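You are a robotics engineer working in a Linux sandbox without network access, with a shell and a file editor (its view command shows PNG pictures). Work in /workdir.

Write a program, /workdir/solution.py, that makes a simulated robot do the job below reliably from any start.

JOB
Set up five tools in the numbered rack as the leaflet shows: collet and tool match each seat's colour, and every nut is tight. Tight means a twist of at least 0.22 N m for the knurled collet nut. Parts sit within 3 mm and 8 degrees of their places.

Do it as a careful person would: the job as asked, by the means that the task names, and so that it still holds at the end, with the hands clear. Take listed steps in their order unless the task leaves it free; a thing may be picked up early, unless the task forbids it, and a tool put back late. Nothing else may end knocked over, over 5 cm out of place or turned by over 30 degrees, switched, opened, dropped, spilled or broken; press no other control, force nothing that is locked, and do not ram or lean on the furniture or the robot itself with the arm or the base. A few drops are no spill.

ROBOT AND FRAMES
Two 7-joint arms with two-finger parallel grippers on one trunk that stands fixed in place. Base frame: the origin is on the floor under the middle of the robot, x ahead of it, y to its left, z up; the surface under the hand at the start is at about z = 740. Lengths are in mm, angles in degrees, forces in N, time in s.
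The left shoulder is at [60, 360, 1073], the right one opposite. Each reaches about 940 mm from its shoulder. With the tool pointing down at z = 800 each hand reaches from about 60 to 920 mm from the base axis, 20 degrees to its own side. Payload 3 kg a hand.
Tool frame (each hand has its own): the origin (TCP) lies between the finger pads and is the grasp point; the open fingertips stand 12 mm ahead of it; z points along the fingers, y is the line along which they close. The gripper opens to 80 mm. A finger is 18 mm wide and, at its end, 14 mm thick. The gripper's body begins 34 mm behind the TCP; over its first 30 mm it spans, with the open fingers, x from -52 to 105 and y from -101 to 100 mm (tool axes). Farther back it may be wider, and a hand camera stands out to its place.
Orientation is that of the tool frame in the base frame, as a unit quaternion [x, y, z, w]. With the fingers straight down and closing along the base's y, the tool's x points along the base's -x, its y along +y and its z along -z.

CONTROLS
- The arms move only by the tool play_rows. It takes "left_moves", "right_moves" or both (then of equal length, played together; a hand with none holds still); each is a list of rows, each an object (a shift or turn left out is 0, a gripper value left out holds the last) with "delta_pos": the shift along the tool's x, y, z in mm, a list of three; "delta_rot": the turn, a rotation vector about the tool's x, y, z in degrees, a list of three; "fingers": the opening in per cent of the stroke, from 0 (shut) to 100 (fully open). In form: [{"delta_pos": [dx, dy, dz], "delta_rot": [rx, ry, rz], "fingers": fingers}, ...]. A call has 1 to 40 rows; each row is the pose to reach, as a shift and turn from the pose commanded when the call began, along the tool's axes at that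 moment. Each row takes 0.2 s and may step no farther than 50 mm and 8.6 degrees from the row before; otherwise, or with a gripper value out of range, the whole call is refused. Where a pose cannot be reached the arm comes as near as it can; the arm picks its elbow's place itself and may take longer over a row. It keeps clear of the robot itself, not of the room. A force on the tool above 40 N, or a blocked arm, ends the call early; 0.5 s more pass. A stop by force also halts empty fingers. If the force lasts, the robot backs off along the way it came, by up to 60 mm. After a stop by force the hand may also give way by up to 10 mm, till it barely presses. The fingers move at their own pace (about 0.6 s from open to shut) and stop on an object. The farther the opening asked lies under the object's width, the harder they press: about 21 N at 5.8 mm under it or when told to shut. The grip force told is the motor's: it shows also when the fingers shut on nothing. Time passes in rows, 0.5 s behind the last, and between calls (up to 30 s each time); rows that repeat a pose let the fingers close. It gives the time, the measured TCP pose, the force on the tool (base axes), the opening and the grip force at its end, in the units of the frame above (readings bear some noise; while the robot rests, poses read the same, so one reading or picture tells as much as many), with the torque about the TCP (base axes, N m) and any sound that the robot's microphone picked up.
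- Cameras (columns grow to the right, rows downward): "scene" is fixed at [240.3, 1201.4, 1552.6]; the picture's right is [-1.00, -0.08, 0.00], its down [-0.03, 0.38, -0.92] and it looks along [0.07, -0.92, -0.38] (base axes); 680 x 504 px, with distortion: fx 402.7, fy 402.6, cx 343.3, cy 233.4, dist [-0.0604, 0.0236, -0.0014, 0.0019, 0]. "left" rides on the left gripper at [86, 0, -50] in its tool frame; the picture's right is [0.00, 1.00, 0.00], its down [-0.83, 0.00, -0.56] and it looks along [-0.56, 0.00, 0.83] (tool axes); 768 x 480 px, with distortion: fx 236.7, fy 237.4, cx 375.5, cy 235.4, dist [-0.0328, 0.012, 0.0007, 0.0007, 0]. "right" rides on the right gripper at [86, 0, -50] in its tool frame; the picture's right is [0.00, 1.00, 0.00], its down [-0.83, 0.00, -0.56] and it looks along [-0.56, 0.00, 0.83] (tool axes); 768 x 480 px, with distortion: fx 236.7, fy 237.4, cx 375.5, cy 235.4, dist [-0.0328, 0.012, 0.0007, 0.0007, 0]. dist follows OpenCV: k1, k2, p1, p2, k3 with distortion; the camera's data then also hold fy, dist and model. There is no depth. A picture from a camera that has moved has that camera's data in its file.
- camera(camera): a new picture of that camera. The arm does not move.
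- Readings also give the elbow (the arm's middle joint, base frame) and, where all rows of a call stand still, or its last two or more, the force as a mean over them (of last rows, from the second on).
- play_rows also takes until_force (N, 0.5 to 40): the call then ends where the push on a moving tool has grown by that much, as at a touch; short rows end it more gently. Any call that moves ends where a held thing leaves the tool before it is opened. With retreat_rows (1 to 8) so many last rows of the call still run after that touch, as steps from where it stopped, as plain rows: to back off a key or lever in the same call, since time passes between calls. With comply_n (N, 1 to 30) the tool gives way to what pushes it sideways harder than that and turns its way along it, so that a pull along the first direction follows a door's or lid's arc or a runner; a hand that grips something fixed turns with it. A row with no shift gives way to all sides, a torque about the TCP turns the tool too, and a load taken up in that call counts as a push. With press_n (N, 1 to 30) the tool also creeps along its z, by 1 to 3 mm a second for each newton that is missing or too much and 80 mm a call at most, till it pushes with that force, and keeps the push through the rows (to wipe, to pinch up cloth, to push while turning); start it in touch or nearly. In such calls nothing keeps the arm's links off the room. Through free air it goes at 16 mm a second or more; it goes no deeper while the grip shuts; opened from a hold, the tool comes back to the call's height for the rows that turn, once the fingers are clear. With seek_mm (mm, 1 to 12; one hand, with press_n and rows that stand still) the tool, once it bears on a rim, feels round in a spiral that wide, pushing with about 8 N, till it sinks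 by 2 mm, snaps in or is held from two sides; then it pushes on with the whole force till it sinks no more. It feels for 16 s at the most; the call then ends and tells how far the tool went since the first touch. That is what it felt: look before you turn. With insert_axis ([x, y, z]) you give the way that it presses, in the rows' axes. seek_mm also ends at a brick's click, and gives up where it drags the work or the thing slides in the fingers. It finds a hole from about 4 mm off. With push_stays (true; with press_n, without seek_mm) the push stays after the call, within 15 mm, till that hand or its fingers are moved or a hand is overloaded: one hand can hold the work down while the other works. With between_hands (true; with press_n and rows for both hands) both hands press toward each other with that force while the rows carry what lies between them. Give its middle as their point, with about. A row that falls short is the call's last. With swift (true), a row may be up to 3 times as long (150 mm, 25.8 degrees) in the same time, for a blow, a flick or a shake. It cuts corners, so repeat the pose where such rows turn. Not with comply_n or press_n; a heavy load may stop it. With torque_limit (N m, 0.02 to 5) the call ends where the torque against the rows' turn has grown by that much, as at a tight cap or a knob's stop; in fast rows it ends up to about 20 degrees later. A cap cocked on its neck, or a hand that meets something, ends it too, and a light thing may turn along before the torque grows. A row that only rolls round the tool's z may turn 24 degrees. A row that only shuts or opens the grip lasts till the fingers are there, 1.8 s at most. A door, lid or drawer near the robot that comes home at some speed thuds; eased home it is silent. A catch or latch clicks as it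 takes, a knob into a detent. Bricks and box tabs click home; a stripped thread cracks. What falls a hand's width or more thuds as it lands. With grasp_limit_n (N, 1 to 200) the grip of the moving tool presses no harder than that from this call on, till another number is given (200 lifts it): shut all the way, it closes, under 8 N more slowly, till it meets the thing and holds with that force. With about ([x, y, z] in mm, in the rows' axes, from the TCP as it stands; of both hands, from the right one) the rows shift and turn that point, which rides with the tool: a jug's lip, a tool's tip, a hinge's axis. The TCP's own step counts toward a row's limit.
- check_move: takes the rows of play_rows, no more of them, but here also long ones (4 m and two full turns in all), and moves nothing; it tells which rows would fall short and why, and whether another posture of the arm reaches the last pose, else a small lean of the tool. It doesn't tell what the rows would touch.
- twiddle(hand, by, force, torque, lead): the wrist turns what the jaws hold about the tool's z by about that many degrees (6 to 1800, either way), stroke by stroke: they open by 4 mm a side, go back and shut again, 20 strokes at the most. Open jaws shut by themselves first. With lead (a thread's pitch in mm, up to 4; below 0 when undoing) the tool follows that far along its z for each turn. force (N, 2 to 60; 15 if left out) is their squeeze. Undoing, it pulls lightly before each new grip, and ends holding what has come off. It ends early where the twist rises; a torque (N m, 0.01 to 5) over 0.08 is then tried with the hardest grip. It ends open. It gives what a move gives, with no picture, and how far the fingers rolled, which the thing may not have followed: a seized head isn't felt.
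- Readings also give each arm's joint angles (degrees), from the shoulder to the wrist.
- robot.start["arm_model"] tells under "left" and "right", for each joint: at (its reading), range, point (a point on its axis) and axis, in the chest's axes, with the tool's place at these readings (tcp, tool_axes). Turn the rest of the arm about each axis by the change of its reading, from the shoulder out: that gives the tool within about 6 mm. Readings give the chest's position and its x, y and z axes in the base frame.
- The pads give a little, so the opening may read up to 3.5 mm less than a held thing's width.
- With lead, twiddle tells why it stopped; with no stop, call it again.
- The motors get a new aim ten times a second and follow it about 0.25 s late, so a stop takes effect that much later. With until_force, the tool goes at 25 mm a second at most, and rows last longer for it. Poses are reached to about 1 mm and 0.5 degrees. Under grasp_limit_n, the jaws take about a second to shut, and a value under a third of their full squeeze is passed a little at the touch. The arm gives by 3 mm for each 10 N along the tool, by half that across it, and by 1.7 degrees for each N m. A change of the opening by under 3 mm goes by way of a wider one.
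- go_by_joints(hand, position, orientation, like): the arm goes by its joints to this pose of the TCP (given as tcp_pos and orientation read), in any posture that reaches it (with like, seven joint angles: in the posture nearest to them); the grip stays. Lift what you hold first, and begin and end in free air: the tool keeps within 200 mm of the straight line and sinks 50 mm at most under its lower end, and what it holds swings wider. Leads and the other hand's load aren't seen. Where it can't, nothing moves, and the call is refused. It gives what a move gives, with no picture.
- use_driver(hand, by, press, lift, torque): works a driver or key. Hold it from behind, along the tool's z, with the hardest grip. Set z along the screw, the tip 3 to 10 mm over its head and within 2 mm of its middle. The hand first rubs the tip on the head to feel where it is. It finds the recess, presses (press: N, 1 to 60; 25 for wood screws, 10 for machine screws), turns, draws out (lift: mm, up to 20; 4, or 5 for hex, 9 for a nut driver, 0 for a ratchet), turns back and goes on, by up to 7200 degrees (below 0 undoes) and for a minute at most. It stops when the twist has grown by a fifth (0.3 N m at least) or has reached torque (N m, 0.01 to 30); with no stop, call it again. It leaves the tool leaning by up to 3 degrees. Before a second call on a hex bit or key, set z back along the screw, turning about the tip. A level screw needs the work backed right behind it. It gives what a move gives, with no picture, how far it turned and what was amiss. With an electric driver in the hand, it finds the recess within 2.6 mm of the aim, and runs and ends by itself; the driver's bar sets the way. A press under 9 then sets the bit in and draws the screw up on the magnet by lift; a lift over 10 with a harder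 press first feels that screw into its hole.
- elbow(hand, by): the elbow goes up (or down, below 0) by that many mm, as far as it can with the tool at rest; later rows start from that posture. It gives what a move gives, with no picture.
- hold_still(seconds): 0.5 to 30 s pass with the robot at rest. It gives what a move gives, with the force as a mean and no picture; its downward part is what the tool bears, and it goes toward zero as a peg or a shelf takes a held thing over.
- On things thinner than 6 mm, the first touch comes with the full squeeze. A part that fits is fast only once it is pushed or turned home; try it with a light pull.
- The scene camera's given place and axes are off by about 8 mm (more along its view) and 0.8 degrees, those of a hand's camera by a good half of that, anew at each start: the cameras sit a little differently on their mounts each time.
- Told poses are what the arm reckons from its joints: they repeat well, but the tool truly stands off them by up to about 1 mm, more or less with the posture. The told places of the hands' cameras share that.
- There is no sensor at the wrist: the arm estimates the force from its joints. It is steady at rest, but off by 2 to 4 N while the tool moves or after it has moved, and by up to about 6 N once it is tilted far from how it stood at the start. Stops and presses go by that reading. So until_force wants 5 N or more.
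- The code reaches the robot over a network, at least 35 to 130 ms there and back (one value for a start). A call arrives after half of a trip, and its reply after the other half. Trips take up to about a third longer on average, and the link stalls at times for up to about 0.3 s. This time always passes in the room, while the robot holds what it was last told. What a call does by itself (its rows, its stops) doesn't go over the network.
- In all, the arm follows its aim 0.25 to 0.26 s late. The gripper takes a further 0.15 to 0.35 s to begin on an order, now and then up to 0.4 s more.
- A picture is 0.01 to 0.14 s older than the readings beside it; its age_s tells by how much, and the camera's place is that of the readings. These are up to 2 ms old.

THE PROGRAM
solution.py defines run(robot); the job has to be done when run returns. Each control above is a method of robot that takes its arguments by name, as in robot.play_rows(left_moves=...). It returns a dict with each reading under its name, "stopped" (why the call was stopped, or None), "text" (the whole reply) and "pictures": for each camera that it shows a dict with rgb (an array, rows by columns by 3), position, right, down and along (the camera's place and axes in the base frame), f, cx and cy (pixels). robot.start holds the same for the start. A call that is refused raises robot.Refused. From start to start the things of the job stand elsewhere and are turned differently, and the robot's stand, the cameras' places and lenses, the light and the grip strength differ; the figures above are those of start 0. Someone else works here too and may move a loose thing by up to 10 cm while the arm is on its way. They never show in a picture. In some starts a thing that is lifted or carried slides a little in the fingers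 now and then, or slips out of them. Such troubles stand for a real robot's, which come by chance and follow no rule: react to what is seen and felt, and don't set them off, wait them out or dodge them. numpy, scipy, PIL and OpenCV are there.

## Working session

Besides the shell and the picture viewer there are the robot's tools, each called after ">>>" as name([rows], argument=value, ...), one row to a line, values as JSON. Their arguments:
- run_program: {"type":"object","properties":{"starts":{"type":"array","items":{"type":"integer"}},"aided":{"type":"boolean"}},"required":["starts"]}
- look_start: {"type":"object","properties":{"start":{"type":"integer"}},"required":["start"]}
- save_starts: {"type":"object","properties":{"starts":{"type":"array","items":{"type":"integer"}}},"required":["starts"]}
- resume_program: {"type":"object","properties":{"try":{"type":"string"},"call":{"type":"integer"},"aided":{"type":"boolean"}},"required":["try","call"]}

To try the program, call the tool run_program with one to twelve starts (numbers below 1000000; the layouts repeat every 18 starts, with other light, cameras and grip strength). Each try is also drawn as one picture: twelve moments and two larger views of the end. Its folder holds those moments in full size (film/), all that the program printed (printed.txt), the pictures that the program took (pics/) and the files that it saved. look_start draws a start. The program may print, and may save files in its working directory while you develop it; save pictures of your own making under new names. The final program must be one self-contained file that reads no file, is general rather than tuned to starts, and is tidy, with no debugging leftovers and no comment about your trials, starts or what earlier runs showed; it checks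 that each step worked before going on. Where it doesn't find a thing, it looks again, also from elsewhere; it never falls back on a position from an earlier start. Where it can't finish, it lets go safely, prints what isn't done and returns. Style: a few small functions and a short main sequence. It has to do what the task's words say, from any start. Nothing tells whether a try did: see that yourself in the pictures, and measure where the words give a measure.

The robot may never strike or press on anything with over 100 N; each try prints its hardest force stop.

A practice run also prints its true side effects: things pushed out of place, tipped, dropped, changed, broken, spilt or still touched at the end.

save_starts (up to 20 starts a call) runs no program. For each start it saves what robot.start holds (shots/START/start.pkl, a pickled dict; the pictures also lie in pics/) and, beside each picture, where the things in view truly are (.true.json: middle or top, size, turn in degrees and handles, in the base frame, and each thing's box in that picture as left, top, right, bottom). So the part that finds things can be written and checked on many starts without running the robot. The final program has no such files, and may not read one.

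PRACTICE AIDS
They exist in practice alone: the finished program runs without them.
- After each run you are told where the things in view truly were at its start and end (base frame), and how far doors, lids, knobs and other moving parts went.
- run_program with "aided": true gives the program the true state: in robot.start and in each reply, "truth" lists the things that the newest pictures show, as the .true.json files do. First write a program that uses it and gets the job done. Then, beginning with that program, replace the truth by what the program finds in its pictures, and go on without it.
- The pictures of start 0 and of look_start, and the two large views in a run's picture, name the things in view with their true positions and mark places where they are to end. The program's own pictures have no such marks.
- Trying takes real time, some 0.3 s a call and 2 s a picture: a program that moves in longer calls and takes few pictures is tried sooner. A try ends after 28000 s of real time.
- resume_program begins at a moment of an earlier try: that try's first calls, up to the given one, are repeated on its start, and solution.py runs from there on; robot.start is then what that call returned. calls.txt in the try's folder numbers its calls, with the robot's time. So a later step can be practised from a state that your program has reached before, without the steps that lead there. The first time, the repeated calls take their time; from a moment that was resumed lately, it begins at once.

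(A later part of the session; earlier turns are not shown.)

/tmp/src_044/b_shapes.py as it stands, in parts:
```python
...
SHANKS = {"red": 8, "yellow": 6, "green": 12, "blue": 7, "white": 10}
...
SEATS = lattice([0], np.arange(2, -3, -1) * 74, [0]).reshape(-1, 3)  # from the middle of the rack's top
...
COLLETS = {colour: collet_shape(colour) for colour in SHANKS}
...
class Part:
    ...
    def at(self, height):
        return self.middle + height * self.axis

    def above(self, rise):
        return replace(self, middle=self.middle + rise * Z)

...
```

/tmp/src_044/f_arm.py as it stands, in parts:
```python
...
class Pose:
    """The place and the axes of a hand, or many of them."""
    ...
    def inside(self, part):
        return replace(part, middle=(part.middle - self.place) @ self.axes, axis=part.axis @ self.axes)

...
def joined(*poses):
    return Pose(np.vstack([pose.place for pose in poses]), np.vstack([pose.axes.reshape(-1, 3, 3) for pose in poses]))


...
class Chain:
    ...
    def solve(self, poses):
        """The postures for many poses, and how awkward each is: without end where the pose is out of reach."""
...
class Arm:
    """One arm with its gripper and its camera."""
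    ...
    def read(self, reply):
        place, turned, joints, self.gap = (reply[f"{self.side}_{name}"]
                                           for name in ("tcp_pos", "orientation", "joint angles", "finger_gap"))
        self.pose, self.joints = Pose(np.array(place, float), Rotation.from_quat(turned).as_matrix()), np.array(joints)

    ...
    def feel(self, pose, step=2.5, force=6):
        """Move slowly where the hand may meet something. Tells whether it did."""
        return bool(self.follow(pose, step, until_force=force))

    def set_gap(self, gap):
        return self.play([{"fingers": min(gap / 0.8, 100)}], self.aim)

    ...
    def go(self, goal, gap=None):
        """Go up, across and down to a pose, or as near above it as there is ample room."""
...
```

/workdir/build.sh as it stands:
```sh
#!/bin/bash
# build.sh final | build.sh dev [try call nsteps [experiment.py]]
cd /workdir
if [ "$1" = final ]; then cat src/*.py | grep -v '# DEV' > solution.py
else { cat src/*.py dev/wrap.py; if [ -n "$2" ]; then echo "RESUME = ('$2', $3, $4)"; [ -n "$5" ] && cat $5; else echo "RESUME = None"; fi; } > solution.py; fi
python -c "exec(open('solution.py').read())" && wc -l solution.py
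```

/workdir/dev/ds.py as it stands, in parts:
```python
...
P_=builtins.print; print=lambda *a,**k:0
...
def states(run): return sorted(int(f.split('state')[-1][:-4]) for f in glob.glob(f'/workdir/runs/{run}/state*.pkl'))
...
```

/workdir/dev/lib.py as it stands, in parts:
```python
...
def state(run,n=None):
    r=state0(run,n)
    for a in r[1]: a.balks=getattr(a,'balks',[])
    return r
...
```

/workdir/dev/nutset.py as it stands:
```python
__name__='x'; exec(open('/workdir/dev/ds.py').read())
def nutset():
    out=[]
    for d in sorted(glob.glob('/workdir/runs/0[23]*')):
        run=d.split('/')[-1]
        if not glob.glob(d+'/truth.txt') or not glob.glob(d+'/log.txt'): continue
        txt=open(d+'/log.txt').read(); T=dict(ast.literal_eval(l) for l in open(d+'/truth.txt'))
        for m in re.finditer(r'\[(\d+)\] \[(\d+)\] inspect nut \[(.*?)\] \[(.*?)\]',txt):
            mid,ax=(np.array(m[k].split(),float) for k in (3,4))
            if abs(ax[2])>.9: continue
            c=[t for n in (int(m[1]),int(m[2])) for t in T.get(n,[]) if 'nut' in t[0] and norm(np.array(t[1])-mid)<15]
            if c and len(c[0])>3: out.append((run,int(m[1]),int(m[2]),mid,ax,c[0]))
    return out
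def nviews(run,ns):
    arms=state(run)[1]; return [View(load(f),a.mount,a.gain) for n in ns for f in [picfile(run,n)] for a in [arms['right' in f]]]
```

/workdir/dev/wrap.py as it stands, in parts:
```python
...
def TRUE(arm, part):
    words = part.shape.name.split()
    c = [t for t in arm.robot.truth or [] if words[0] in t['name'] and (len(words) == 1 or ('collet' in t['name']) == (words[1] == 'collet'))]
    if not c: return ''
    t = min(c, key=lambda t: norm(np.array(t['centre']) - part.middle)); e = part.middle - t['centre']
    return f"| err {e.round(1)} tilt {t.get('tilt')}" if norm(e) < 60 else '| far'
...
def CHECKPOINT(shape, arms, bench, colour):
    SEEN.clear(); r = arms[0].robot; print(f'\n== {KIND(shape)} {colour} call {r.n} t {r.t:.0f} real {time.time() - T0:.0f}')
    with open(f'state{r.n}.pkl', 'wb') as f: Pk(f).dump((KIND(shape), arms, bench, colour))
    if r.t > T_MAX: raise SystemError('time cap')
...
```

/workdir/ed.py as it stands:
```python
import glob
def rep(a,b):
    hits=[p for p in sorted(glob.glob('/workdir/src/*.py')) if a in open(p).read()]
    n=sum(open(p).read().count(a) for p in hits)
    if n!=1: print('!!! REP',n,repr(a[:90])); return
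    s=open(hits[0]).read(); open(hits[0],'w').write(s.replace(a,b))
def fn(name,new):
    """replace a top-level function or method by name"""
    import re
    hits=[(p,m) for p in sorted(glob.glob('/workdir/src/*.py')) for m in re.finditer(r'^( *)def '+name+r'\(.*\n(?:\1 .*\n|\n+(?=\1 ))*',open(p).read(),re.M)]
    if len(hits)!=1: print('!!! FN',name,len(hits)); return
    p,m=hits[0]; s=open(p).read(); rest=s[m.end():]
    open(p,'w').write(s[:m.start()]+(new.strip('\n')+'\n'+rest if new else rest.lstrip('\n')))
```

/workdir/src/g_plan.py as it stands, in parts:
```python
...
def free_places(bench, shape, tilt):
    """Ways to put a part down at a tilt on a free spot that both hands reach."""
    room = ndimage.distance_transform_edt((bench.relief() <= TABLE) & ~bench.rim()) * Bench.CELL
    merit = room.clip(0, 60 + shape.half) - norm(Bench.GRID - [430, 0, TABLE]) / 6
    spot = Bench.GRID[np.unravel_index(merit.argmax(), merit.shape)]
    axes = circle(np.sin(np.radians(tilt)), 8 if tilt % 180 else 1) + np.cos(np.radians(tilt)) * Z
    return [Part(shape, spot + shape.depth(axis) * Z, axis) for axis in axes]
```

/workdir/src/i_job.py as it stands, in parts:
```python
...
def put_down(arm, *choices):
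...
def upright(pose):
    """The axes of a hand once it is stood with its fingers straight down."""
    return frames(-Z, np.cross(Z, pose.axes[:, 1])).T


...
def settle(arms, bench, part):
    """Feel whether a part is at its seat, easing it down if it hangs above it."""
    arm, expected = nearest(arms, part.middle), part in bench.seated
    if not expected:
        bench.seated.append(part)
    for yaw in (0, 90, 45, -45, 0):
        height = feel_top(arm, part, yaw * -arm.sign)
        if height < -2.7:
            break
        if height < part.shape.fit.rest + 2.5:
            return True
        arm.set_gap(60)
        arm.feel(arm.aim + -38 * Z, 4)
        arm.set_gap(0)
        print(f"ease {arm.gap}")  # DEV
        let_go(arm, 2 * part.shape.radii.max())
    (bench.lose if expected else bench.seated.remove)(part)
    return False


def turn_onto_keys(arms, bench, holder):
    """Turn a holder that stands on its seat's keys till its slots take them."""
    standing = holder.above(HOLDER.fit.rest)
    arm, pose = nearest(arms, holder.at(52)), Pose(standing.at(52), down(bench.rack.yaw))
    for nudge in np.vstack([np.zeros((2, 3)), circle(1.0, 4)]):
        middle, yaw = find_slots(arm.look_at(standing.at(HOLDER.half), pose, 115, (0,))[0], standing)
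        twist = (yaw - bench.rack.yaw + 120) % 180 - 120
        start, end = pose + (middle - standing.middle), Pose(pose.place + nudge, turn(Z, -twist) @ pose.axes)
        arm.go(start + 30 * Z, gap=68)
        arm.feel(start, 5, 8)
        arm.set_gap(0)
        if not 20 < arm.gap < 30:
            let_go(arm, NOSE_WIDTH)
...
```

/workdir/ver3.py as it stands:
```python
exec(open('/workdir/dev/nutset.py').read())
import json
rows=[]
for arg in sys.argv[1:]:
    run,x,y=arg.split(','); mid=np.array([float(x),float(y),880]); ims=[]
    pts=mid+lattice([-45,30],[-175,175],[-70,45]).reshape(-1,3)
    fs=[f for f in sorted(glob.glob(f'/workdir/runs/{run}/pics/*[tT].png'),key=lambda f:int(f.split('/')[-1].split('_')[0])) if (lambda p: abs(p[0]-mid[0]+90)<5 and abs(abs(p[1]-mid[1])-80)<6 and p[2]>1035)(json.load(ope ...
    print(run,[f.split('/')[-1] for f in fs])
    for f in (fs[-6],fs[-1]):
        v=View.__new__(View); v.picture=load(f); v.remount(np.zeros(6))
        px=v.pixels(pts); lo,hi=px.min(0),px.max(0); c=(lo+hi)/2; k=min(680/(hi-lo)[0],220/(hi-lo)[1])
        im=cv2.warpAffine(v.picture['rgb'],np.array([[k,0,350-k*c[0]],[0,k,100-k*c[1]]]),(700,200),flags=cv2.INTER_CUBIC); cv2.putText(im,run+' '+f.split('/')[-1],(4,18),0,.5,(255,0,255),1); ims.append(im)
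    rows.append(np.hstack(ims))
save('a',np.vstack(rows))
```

>>> run_program(starts=[136,137,138])

```text
start 136: the program ran to its end; ended at 1792 s after 839 calls; force stops 1, the hardest at 40 N; side effects: none; picture: runs/045_start136/film.png
truly, at the start (base frame, mm): tool holder middle [669.0, 119.0, 760.0], turned -100.0 degrees; red collet middle [731.0, 140.0, 756.0], turned -55.0 degrees; red banded ball mill middle [655.0, -251.0, 781.0], turned -90.0 degrees; tool holder middle [617.0, 260.0, 802.0], turned -60.0 degrees; yellow collet middle [693.0, -65.0, 756.0], turned 171.0 degrees; yellow banded spot drill middle [607.0, -251.0, 781.0], turned -90.0 degrees; tool holder middle [415.0, 338.0, 762.0], turned 150.0 degrees; green collet middle [790.0, -83.0, 756.0], turned -107.0 degrees; green banded chamfer mill middle [703.0, -251.0, 781.0], turned -90.0 degrees; tool holder middle [384.0, 198.0, 762.0], turned 15.0 degrees; blue collet middle [397.0, 7.0, 756.0], turned 172.0 degrees; blue banded twist drill middle [751.0, -251.0, 781.0], turned -90.0 degrees; tool holder middle [829.0, 438.0, 762.0], turned -43.0 degrees; white collet middle [840.0, -274.0, 756.0], turned -136.0 degrees; white banded end mill middle [559.0, -251.0, 781.0], turned -90.0 degrees; knurled collet nut middle [500.0, -311.0, 752.0], turned -63.0 degrees
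truly, at the end (base frame, mm): tool holder middle [580.0, -24.0, 807.0], turned -90.0 degrees; red collet middle [579.0, 198.0, 862.0], turned -61.0 degrees; red banded ball mill middle [579.0, 198.0, 883.0], turned -84.0 degrees; tool holder middle [580.0, 124.0, 807.0], turned -89.0 degrees; yellow collet middle [579.0, 125.0, 862.0], turned 180.0 degrees; yellow banded spot drill middle [579.0, 124.0, 883.0], turned -81.0 degrees; tool holder middle [580.0, 50.0, 807.0], turned -90.0 degrees; green banded chamfer mill middle [579.0, 50.0, 883.0], turned -78.0 degrees; tool holder middle [580.0, -98.0, 807.0], turned -90.0 degrees; blue collet middle [580.0, -24.0, 862.0], turned -179.0 degrees; blue banded twist drill middle [580.0, -24.0, 883.0], turned -169.0 degrees; tool holder middle [580.0, 198.0, 807.0], turned -91.0 degrees; white collet middle [580.0, -99.0, 862.0], turned -120.0 degrees; white banded end mill middle [580.0, -99.0, 883.0], turned -127.0 degrees; knurled collet nut middle [580.0, 50.0, 870.0], turned -82.0 degrees; knurled collet nut middle [580.0, -24.0, 870.0], turned -141.0 degrees
white seat: the nut slipped out of the fingers
red seat: the nut slipped out of the fingers
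All five tools are set up.

start 137: the program ran to its end; ended at 1508 s after 814 calls; force stops 0; side effects: none; picture: runs/045_start137/film.png
truly, at the start (base frame, mm): tool holder middle [405.0, 74.0, 762.0], turned 81.0 degrees; red collet middle [756.0, -150.0, 756.0], turned -106.0 degrees; red banded ball mill middle [655.0, -301.0, 781.0], turned -90.0 degrees; tool holder middle [412.0, 151.0, 760.0], turned 164.0 degrees; yellow collet middle [722.0, -450.0, 756.0], turned 33.0 degrees; yellow banded spot drill middle [607.0, -301.0, 781.0], turned -90.0 degrees; tool holder middle [393.0, 293.0, 762.0], turned 108.0 degrees; green collet middle [821.0, -278.0, 756.0], turned 103.0 degrees; green banded chamfer mill middle [703.0, -301.0, 781.0], turned -90.0 degrees; tool holder middle [666.0, -11.0, 762.0], turned 168.0 degrees; blue collet middle [490.0, 33.0, 756.0], turned -32.0 degrees; blue banded twist drill middle [751.0, -301.0, 781.0], turned -90.0 degrees; tool holder middle [624.0, 217.0, 802.0], turned -20.0 degrees; white collet middle [538.0, -213.0, 756.0], turned -129.0 degrees; white banded end mill middle [559.0, -301.0, 781.0], turned -90.0 degrees; knurled collet nut middle [447.0, -78.0, 752.0], turned -174.0 degrees
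truly, at the end (base frame, mm): tool holder middle [580.0, 0.0, 807.0], turned 90.0 degrees; red collet middle [756.0, -150.0, 756.0], turned -106.0 degrees; red banded ball mill middle [655.0, -301.0, 781.0], turned -90.0 degrees; tool holder middle [580.0, -148.0, 807.0], turned -91.0 degrees; yellow collet middle [574.0, 73.0, 876.0], turned -94.0 degrees; yellow banded spot drill middle [607.0, -301.0, 781.0], turned -90.0 degrees; tool holder middle [580.0, 73.0, 807.0], turned 90.0 degrees; green collet middle [580.0, -1.0, 862.0], turned 103.0 degrees; green banded chamfer mill middle [703.0, -301.0, 781.0], turned -90.0 degrees; tool holder middle [580.0, 147.0, 807.0], turned -91.0 degrees; blue collet middle [580.0, -74.0, 862.0], turned -32.0 degrees; blue banded twist drill middle [751.0, -301.0, 781.0], turned -90.0 degrees; tool holder middle [580.0, -74.0, 807.0], turned 90.0 degrees; white collet middle [580.0, -148.0, 862.0], turned -130.0 degrees; white banded end mill middle [559.0, -301.0, 781.0], turned -90.0 degrees; knurled collet nut middle [447.0, -78.0, 752.0], turned -174.0 degrees
red seat: the hand met something on its way to the holder
red seat: the holder slipped out of the fingers
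yellow seat: the yellow collet slipped out of the fingers
yellow seat: the yellow collet is not in its place
yellow seat: the fingers did not get hold of the yellow collet
yellow seat: the yellow collet is not where it was seen
Not done: the yellow collet is not where it was seen. Still to fit: 5 x nut, 1 x red collet, 1 x yellow collet, 1 x red tool, 1 x yellow tool, 1 x green tool, 1 x blue tool, 1 x white tool

start 138: the program ran to its end; ended at 1764 s after 824 calls; force stops 0; side effects: none; picture: runs/045_start138/film.png
truly, at the start (base frame, mm): tool holder middle [371.0, -26.0, 762.0], turned -124.0 degrees; red collet middle [462.0, -128.0, 756.0], turned 105.0 degrees; red banded ball mill middle [655.0, -351.0, 781.0], turned -90.0 degrees; tool holder middle [431.0, 69.0, 762.0], turned -122.0 degrees; yellow collet middle [878.0, -374.0, 756.0], turned 172.0 degrees; yellow banded spot drill middle [607.0, -351.0, 781.0], turned -90.0 degrees; tool holder middle [688.0, 84.0, 760.0], turned -139.0 degrees; green collet middle [748.0, -227.0, 756.0], turned -50.0 degrees; green banded chamfer mill middle [703.0, -351.0, 781.0], turned -90.0 degrees; tool holder middle [800.0, 111.0, 761.0], turned 3.0 degrees; blue collet middle [672.0, -70.0, 756.0], turned -4.0 degrees; blue banded twist drill middle [751.0, -351.0, 781.0], turned -90.0 degrees; tool holder middle [530.0, 364.0, 762.0], turned -169.0 degrees; white collet middle [667.0, -420.0, 756.0], turned 174.0 degrees; white banded end mill middle [559.0, -351.0, 781.0], turned -90.0 degrees; knurled collet nut middle [563.0, -437.0, 752.0], turned 31.0 degrees
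truly, at the end (base frame, mm): tool holder middle [580.0, 24.0, 807.0], turned -91.0 degrees; red collet middle [580.0, 98.0, 862.0], turned 101.0 degrees; red banded ball mill middle [580.0, 98.0, 883.0], turned -84.0 degrees; tool holder middle [580.0, -124.0, 807.0], turned -90.0 degrees; yellow banded spot drill middle [580.0, 24.0, 883.0], turned -83.0 degrees; tool holder middle [580.0, -50.0, 807.0], turned -92.0 degrees; green collet middle [580.0, -50.0, 862.0], turned -53.0 degrees; green banded chamfer mill middle [580.0, -51.0, 883.0], turned -80.0 degrees; tool holder middle [580.0, 98.0, 807.0], turned -91.0 degrees; blue collet middle [581.0, -124.0, 862.0], turned 0.0 degrees; blue banded twist drill middle [581.0, -125.0, 883.0], turned -90.0 degrees; tool holder middle [580.0, -198.0, 807.0], turned -90.0 degrees; white collet middle [581.0, -198.0, 862.0], turned -180.0 degrees; white banded end mill middle [581.0, -198.0, 883.0], turned -31.0 degrees; knurled collet nut middle [580.0, 98.0, 870.0], turned 148.0 degrees; knurled collet nut middle [580.0, 24.0, 870.0], turned 55.0 degrees
yellow seat: the fingers did not get hold of the yellow collet
blue seat: the blue tool slipped out of the fingers
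blue seat: the nut slipped out of the fingers
All five tools are set up.
```

```bash
cd /workdir; cat > /tmp/e1.py <<'EOF'
from ed import *
rep('''    (bench.lose if expected else bench.seated.remove)(part)
    return False
''','''    (bench.lose if expected else bench.seated.remove)(part)
    if height > 0 and part.shape in COLLETS.values():
        lift_off(arm, part.above(height))
    return False


def lift_off(arm, collet):
    """Take a collet that lies across its holder's mouth to a free spot."""
    pose = Pose(collet.at(collet.shape.half - 2), upright(arm.aim))
    arm.go(pose + 35 * Z, gap=60)
    arm.feel(pose, 4)
    arm.set_gap(0)
    arm.held = arm.pose.inside(collet)
    arm.feel(arm.aim + 50 * Z, 5, 20)
    put_down(arm, free_places(arm.bench, collet.shape, 0))
''')
EOF
PYTHONPATH=. python /tmp/e1.py; ./build.sh final
cat > /tmp/t.py <<'EOF'
exec(open('/workdir/dev/nutset.py').read())
run='040_start106'; n=[n for n in states(run) if state(run,n)[0]=='fit_collet'][-2]; _,arms,bench,colour=state(run,n)
part=Part(COLLETS[colour],bench.rack.at(SEATS)[list(SHANKS).index(colour)]+50*Z,Z)
def play(self,rows,aim,**k):
    self.pose=self.aim=aim; self.joints=self.chain.solve(joined(aim))[0][0]
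    if 'fingers' in rows[-1]: self.gap=max(rows[-1]['fingers']*.8,18)
    LOG.append((aim.place.round(),aim.axes[2,2].round(2),self.gap,bool(self.held))); return ''
LOG=[]; Arm.play=play; _f=feel_top
def feel_top(*a): _f(*a); return 7
P_(settle(arms,bench,part),bench.last_seen,[a.held for a in arms],part in bench.seated)
for l in LOG[-10:]: P_(*l)
EOF
timeout 40 python /tmp/t.py; python ver3.py 044_start132,630,100 044_start133,580,100 044_start134,580,150 044_start135,580,50 045_start136,580,50 045_start138,580,-50
```

```text
1739 solution.py
False [430.  54. 756.] [None, None] False
[580. 297. 912.] -1.0 30.0 False
[580. 297. 918.] -1.0 60.0 False
[580. 297. 883.] -1.0 60.0 False
[580. 297. 883.] -1.0 18 False
[580. 297. 933.] -1.0 18 True
[430.  54. 820.] -1.0 18 True
[430.  54. 782.] -1.0 18 True
[430.  54. 771.] -1.0 18 True
[430.  54. 771.] -1.0 29.0 False
[430.  54. 816.] -1.0 29.0 False
```

View /workdir/v/a.png

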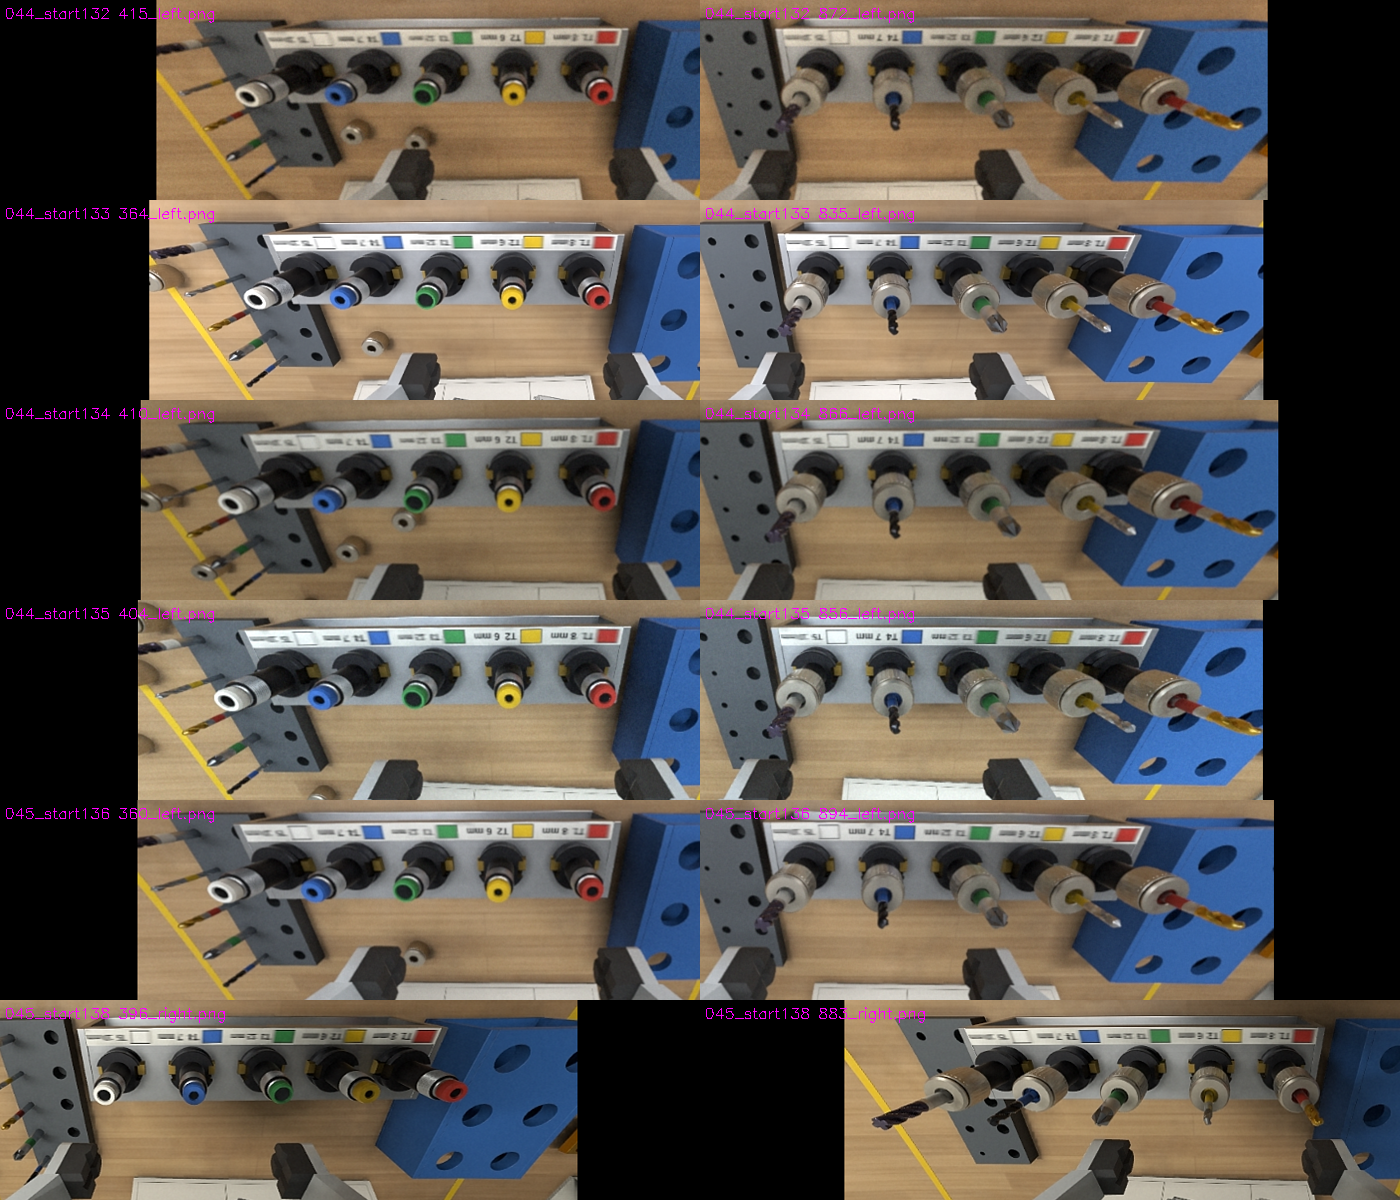

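>>> run_program(starts=[139,140,141])

```text
start 139: the program ran to its end; ended at 1805 s after 842 calls; force stops 0; side effects: none; picture: runs/046_start139/film.png
truly, at the start (base frame, mm): tool holder middle [684.0, 302.0, 760.0], turned 0.0 degrees; red collet middle [722.0, 80.0, 756.0], turned 77.0 degrees; red banded ball mill middle [655.0, -201.0, 781.0], turned -90.0 degrees; tool holder middle [868.0, 418.0, 762.0], turned 44.0 degrees; yellow collet middle [725.0, -60.0, 756.0], turned 134.0 degrees; yellow banded spot drill middle [607.0, -201.0, 781.0], turned -90.0 degrees; tool holder middle [373.0, 350.0, 762.0], turned -9.0 degrees; green collet middle [501.0, 90.0, 756.0], turned 67.0 degrees; green banded chamfer mill middle [703.0, -201.0, 781.0], turned -90.0 degrees; tool holder middle [711.0, 211.0, 762.0], turned -168.0 degrees; blue collet middle [494.0, -16.0, 756.0], turned 130.0 degrees; blue banded twist drill middle [751.0, -201.0, 781.0], turned -90.0 degrees; tool holder middle [483.0, 279.0, 762.0], turned 93.0 degrees; white collet middle [524.0, -224.0, 756.0], turned 159.0 degrees; white banded end mill middle [559.0, -201.0, 781.0], turned -90.0 degrees; knurled collet nut middle [835.0, -211.0, 752.0], turned -95.0 degrees
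truly, at the end (base frame, mm): tool holder middle [580.0, 174.0, 807.0], turned -89.0 degrees; red collet middle [580.0, 249.0, 862.0], turned 77.0 degrees; red banded ball mill middle [579.0, 249.0, 883.0], turned -81.0 degrees; tool holder middle [580.0, 26.0, 807.0], turned 89.0 degrees; yellow collet middle [580.0, 174.0, 862.0], turned 136.0 degrees; yellow banded spot drill middle [580.0, 174.0, 883.0], turned -76.0 degrees; tool holder middle [580.0, -47.0, 807.0], turned -92.0 degrees; green banded chamfer mill middle [580.0, 99.0, 883.0], turned -138.0 degrees; tool holder middle [580.0, 248.0, 807.0], turned -90.0 degrees; blue collet middle [580.0, 26.0, 862.0], turned 128.0 degrees; blue banded twist drill middle [580.0, 26.0, 883.0], turned -124.0 degrees; tool holder middle [580.0, 100.0, 807.0], turned 89.0 degrees; white collet middle [580.0, -48.0, 862.0], turned 157.0 degrees; white banded end mill middle [580.0, -48.0, 883.0], turned -159.0 degrees; knurled collet nut middle [580.0, 174.0, 870.0], turned -84.0 degrees; knurled collet nut middle [580.0, -47.0, 870.0], turned 30.0 degrees
blue seat: the fingers did not get hold of the holder
All five tools are set up.

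start 140: the program ran to its end; ended at 1746 s after 782 calls; force stops 0; side effects: none; picture: runs/046_start140/film.png
truly, at the start (base frame, mm): tool holder middle [730.0, 176.0, 760.0], turned -4.0 degrees; red collet middle [807.0, -219.0, 756.0], turned 15.0 degrees; red banded ball mill middle [655.0, -251.0, 781.0], turned -90.0 degrees; tool holder middle [446.0, 150.0, 762.0], turned 5.0 degrees; yellow collet middle [691.0, 87.0, 756.0], turned -178.0 degrees; yellow banded spot drill middle [607.0, -251.0, 781.0], turned -90.0 degrees; tool holder middle [822.0, 362.0, 762.0], turned 77.0 degrees; green collet middle [884.0, -327.0, 756.0], turned -83.0 degrees; green banded chamfer mill middle [703.0, -251.0, 781.0], turned -90.0 degrees; tool holder middle [449.0, 450.0, 762.0], turned 113.0 degrees; blue collet middle [457.0, -420.0, 756.0], turned -133.0 degrees; blue banded twist drill middle [751.0, -251.0, 781.0], turned -90.0 degrees; tool holder middle [412.0, 258.0, 762.0], turned 80.0 degrees; white collet middle [442.0, -370.0, 756.0], turned -167.0 degrees; white banded end mill middle [559.0, -251.0, 781.0], turned -90.0 degrees; knurled collet nut middle [422.0, -304.0, 752.0], turned 111.0 degrees
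truly, at the end (base frame, mm): tool holder middle [580.0, 50.0, 807.0], turned -90.0 degrees; red collet middle [579.0, 198.0, 862.0], turned -14.0 degrees; red banded ball mill middle [579.0, 197.0, 883.0], turned -85.0 degrees; tool holder middle [580.0, 198.0, 807.0], turned -90.0 degrees; yellow collet middle [580.0, 124.0, 862.0], turned 179.0 degrees; yellow banded spot drill middle [580.0, 124.0, 883.0], turned -80.0 degrees; tool holder middle [580.0, 124.0, 807.0], turned -90.0 degrees; green banded chamfer mill middle [580.0, 50.0, 883.0], turned -82.0 degrees; tool holder middle [580.0, -98.0, 807.0], turned -92.0 degrees; blue collet middle [580.0, -24.0, 862.0], turned -131.0 degrees; blue banded twist drill middle [580.0, -24.0, 883.0], turned 95.0 degrees; tool holder middle [580.0, -24.0, 807.0], turned -90.0 degrees; white collet middle [580.0, -98.0, 862.0], turned -170.0 degrees; white banded end mill middle [580.0, -98.0, 883.0], turned -28.0 degrees; knurled collet nut middle [580.0, 50.0, 870.0], turned 84.0 degrees; knurled collet nut middle [580.0, 124.0, 870.0], turned -82.0 degrees
yellow seat: the fingers did not get hold of the holder
All five tools are set up.

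start 141: the program ran to its end; ended at 1818 s after 818 calls; force stops 1, the hardest at 40 N; side effects: none; picture: runs/046_start141/film.png
truly, at the start (base frame, mm): tool holder middle [859.0, 349.0, 760.0], turned -78.0 degrees; red collet middle [755.0, -423.0, 756.0], turned 60.0 degrees; red banded ball mill middle [705.0, -301.0, 781.0], turned -90.0 degrees; tool holder middle [513.0, 338.0, 762.0], turned 1.0 degrees; yellow collet middle [836.0, -193.0, 756.0], turned 48.0 degrees; yellow banded spot drill middle [657.0, -301.0, 781.0], turned -90.0 degrees; tool holder middle [804.0, 104.0, 762.0], turned -72.0 degrees; green collet middle [540.0, -23.0, 756.0], turned 23.0 degrees; green banded chamfer mill middle [753.0, -301.0, 781.0], turned -90.0 degrees; tool holder middle [558.0, 215.0, 762.0], turned -66.0 degrees; blue collet middle [729.0, -20.0, 756.0], turned -123.0 degrees; blue banded twist drill middle [801.0, -301.0, 781.0], turned -90.0 degrees; tool holder middle [540.0, 142.0, 762.0], turned -177.0 degrees; white collet middle [488.0, 52.0, 756.0], turned 55.0 degrees; white banded end mill middle [609.0, -301.0, 781.0], turned -90.0 degrees; knurled collet nut middle [474.0, -178.0, 752.0], turned 101.0 degrees
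truly, at the end (base frame, mm): tool holder middle [630.0, 74.0, 807.0], turned -89.0 degrees; red collet middle [630.0, 148.0, 862.0], turned 60.0 degrees; red banded ball mill middle [630.0, 148.0, 883.0], turned 127.0 degrees; tool holder middle [630.0, 0.0, 807.0], turned -91.0 degrees; yellow collet middle [630.0, 74.0, 862.0], turned 53.0 degrees; yellow banded spot drill middle [630.0, 74.0, 883.0], turned -78.0 degrees; tool holder middle [630.0, -74.0, 807.0], turned -90.0 degrees; green banded chamfer mill middle [630.0, 0.0, 883.0], turned -86.0 degrees; tool holder middle [630.0, 148.0, 807.0], turned -90.0 degrees; blue collet middle [630.0, -74.0, 862.0], turned -120.0 degrees; blue banded twist drill middle [630.0, -74.0, 883.0], turned -83.0 degrees; tool holder middle [630.0, -148.0, 807.0], turned -89.0 degrees; white collet middle [630.0, -148.0, 862.0], turned 61.0 degrees; white banded end mill middle [630.0, -148.0, 883.0], turned -83.0 degrees; knurled collet nut middle [630.0, -74.0, 870.0], turned 79.0 degrees; knurled collet nut middle [630.0, -148.0, 870.0], turned -133.0 degrees
All five tools are set up.
```

```bash
cd /workdir; python ver3.py 046_start139,580,100 046_start140,580,50 046_start141,630,0; R="runs/044_start13[2-5] runs/045_* runs/046_*"; for r in $R; do echo $r slips $(grep -c slipped $r/printed.txt) missed $(grep -c "did not get hold" $r/printed.txt) unconfirmed $(grep -c confirmed $r/printed.txt); done; grep -c "DEV\|CHECKPOINT\|TRUE(\|open(" solution.py; cat src/*.py | grep -v '# DEV' | cmp - solution.py
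```

```text
runs/044_start132 slips 0 missed 0 unconfirmed 0
runs/044_start133 slips 1 missed 0 unconfirmed 0
runs/044_start134 slips 0 missed 0 unconfirmed 0
runs/044_start135 slips 1 missed 0 unconfirmed 0
runs/045_start136 slips 2 missed 0 unconfirmed 0
runs/045_start137 slips 2 missed 1 unconfirmed 0
runs/045_start138 slips 2 missed 1 unconfirmed 0
runs/046_start139 slips 0 missed 1 unconfirmed 0
runs/046_start140 slips 0 missed 1 unconfirmed 0
runs/046_start141 slips 0 missed 0 unconfirmed 0
0
```

View /workdir/v/a.png

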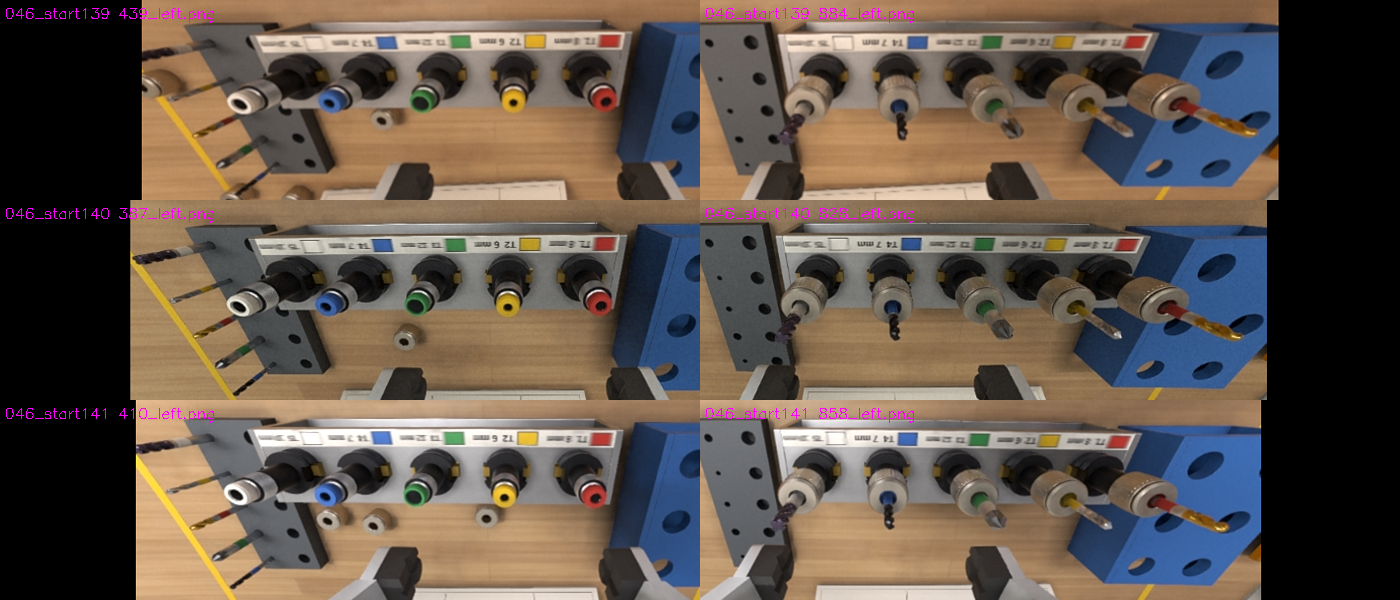

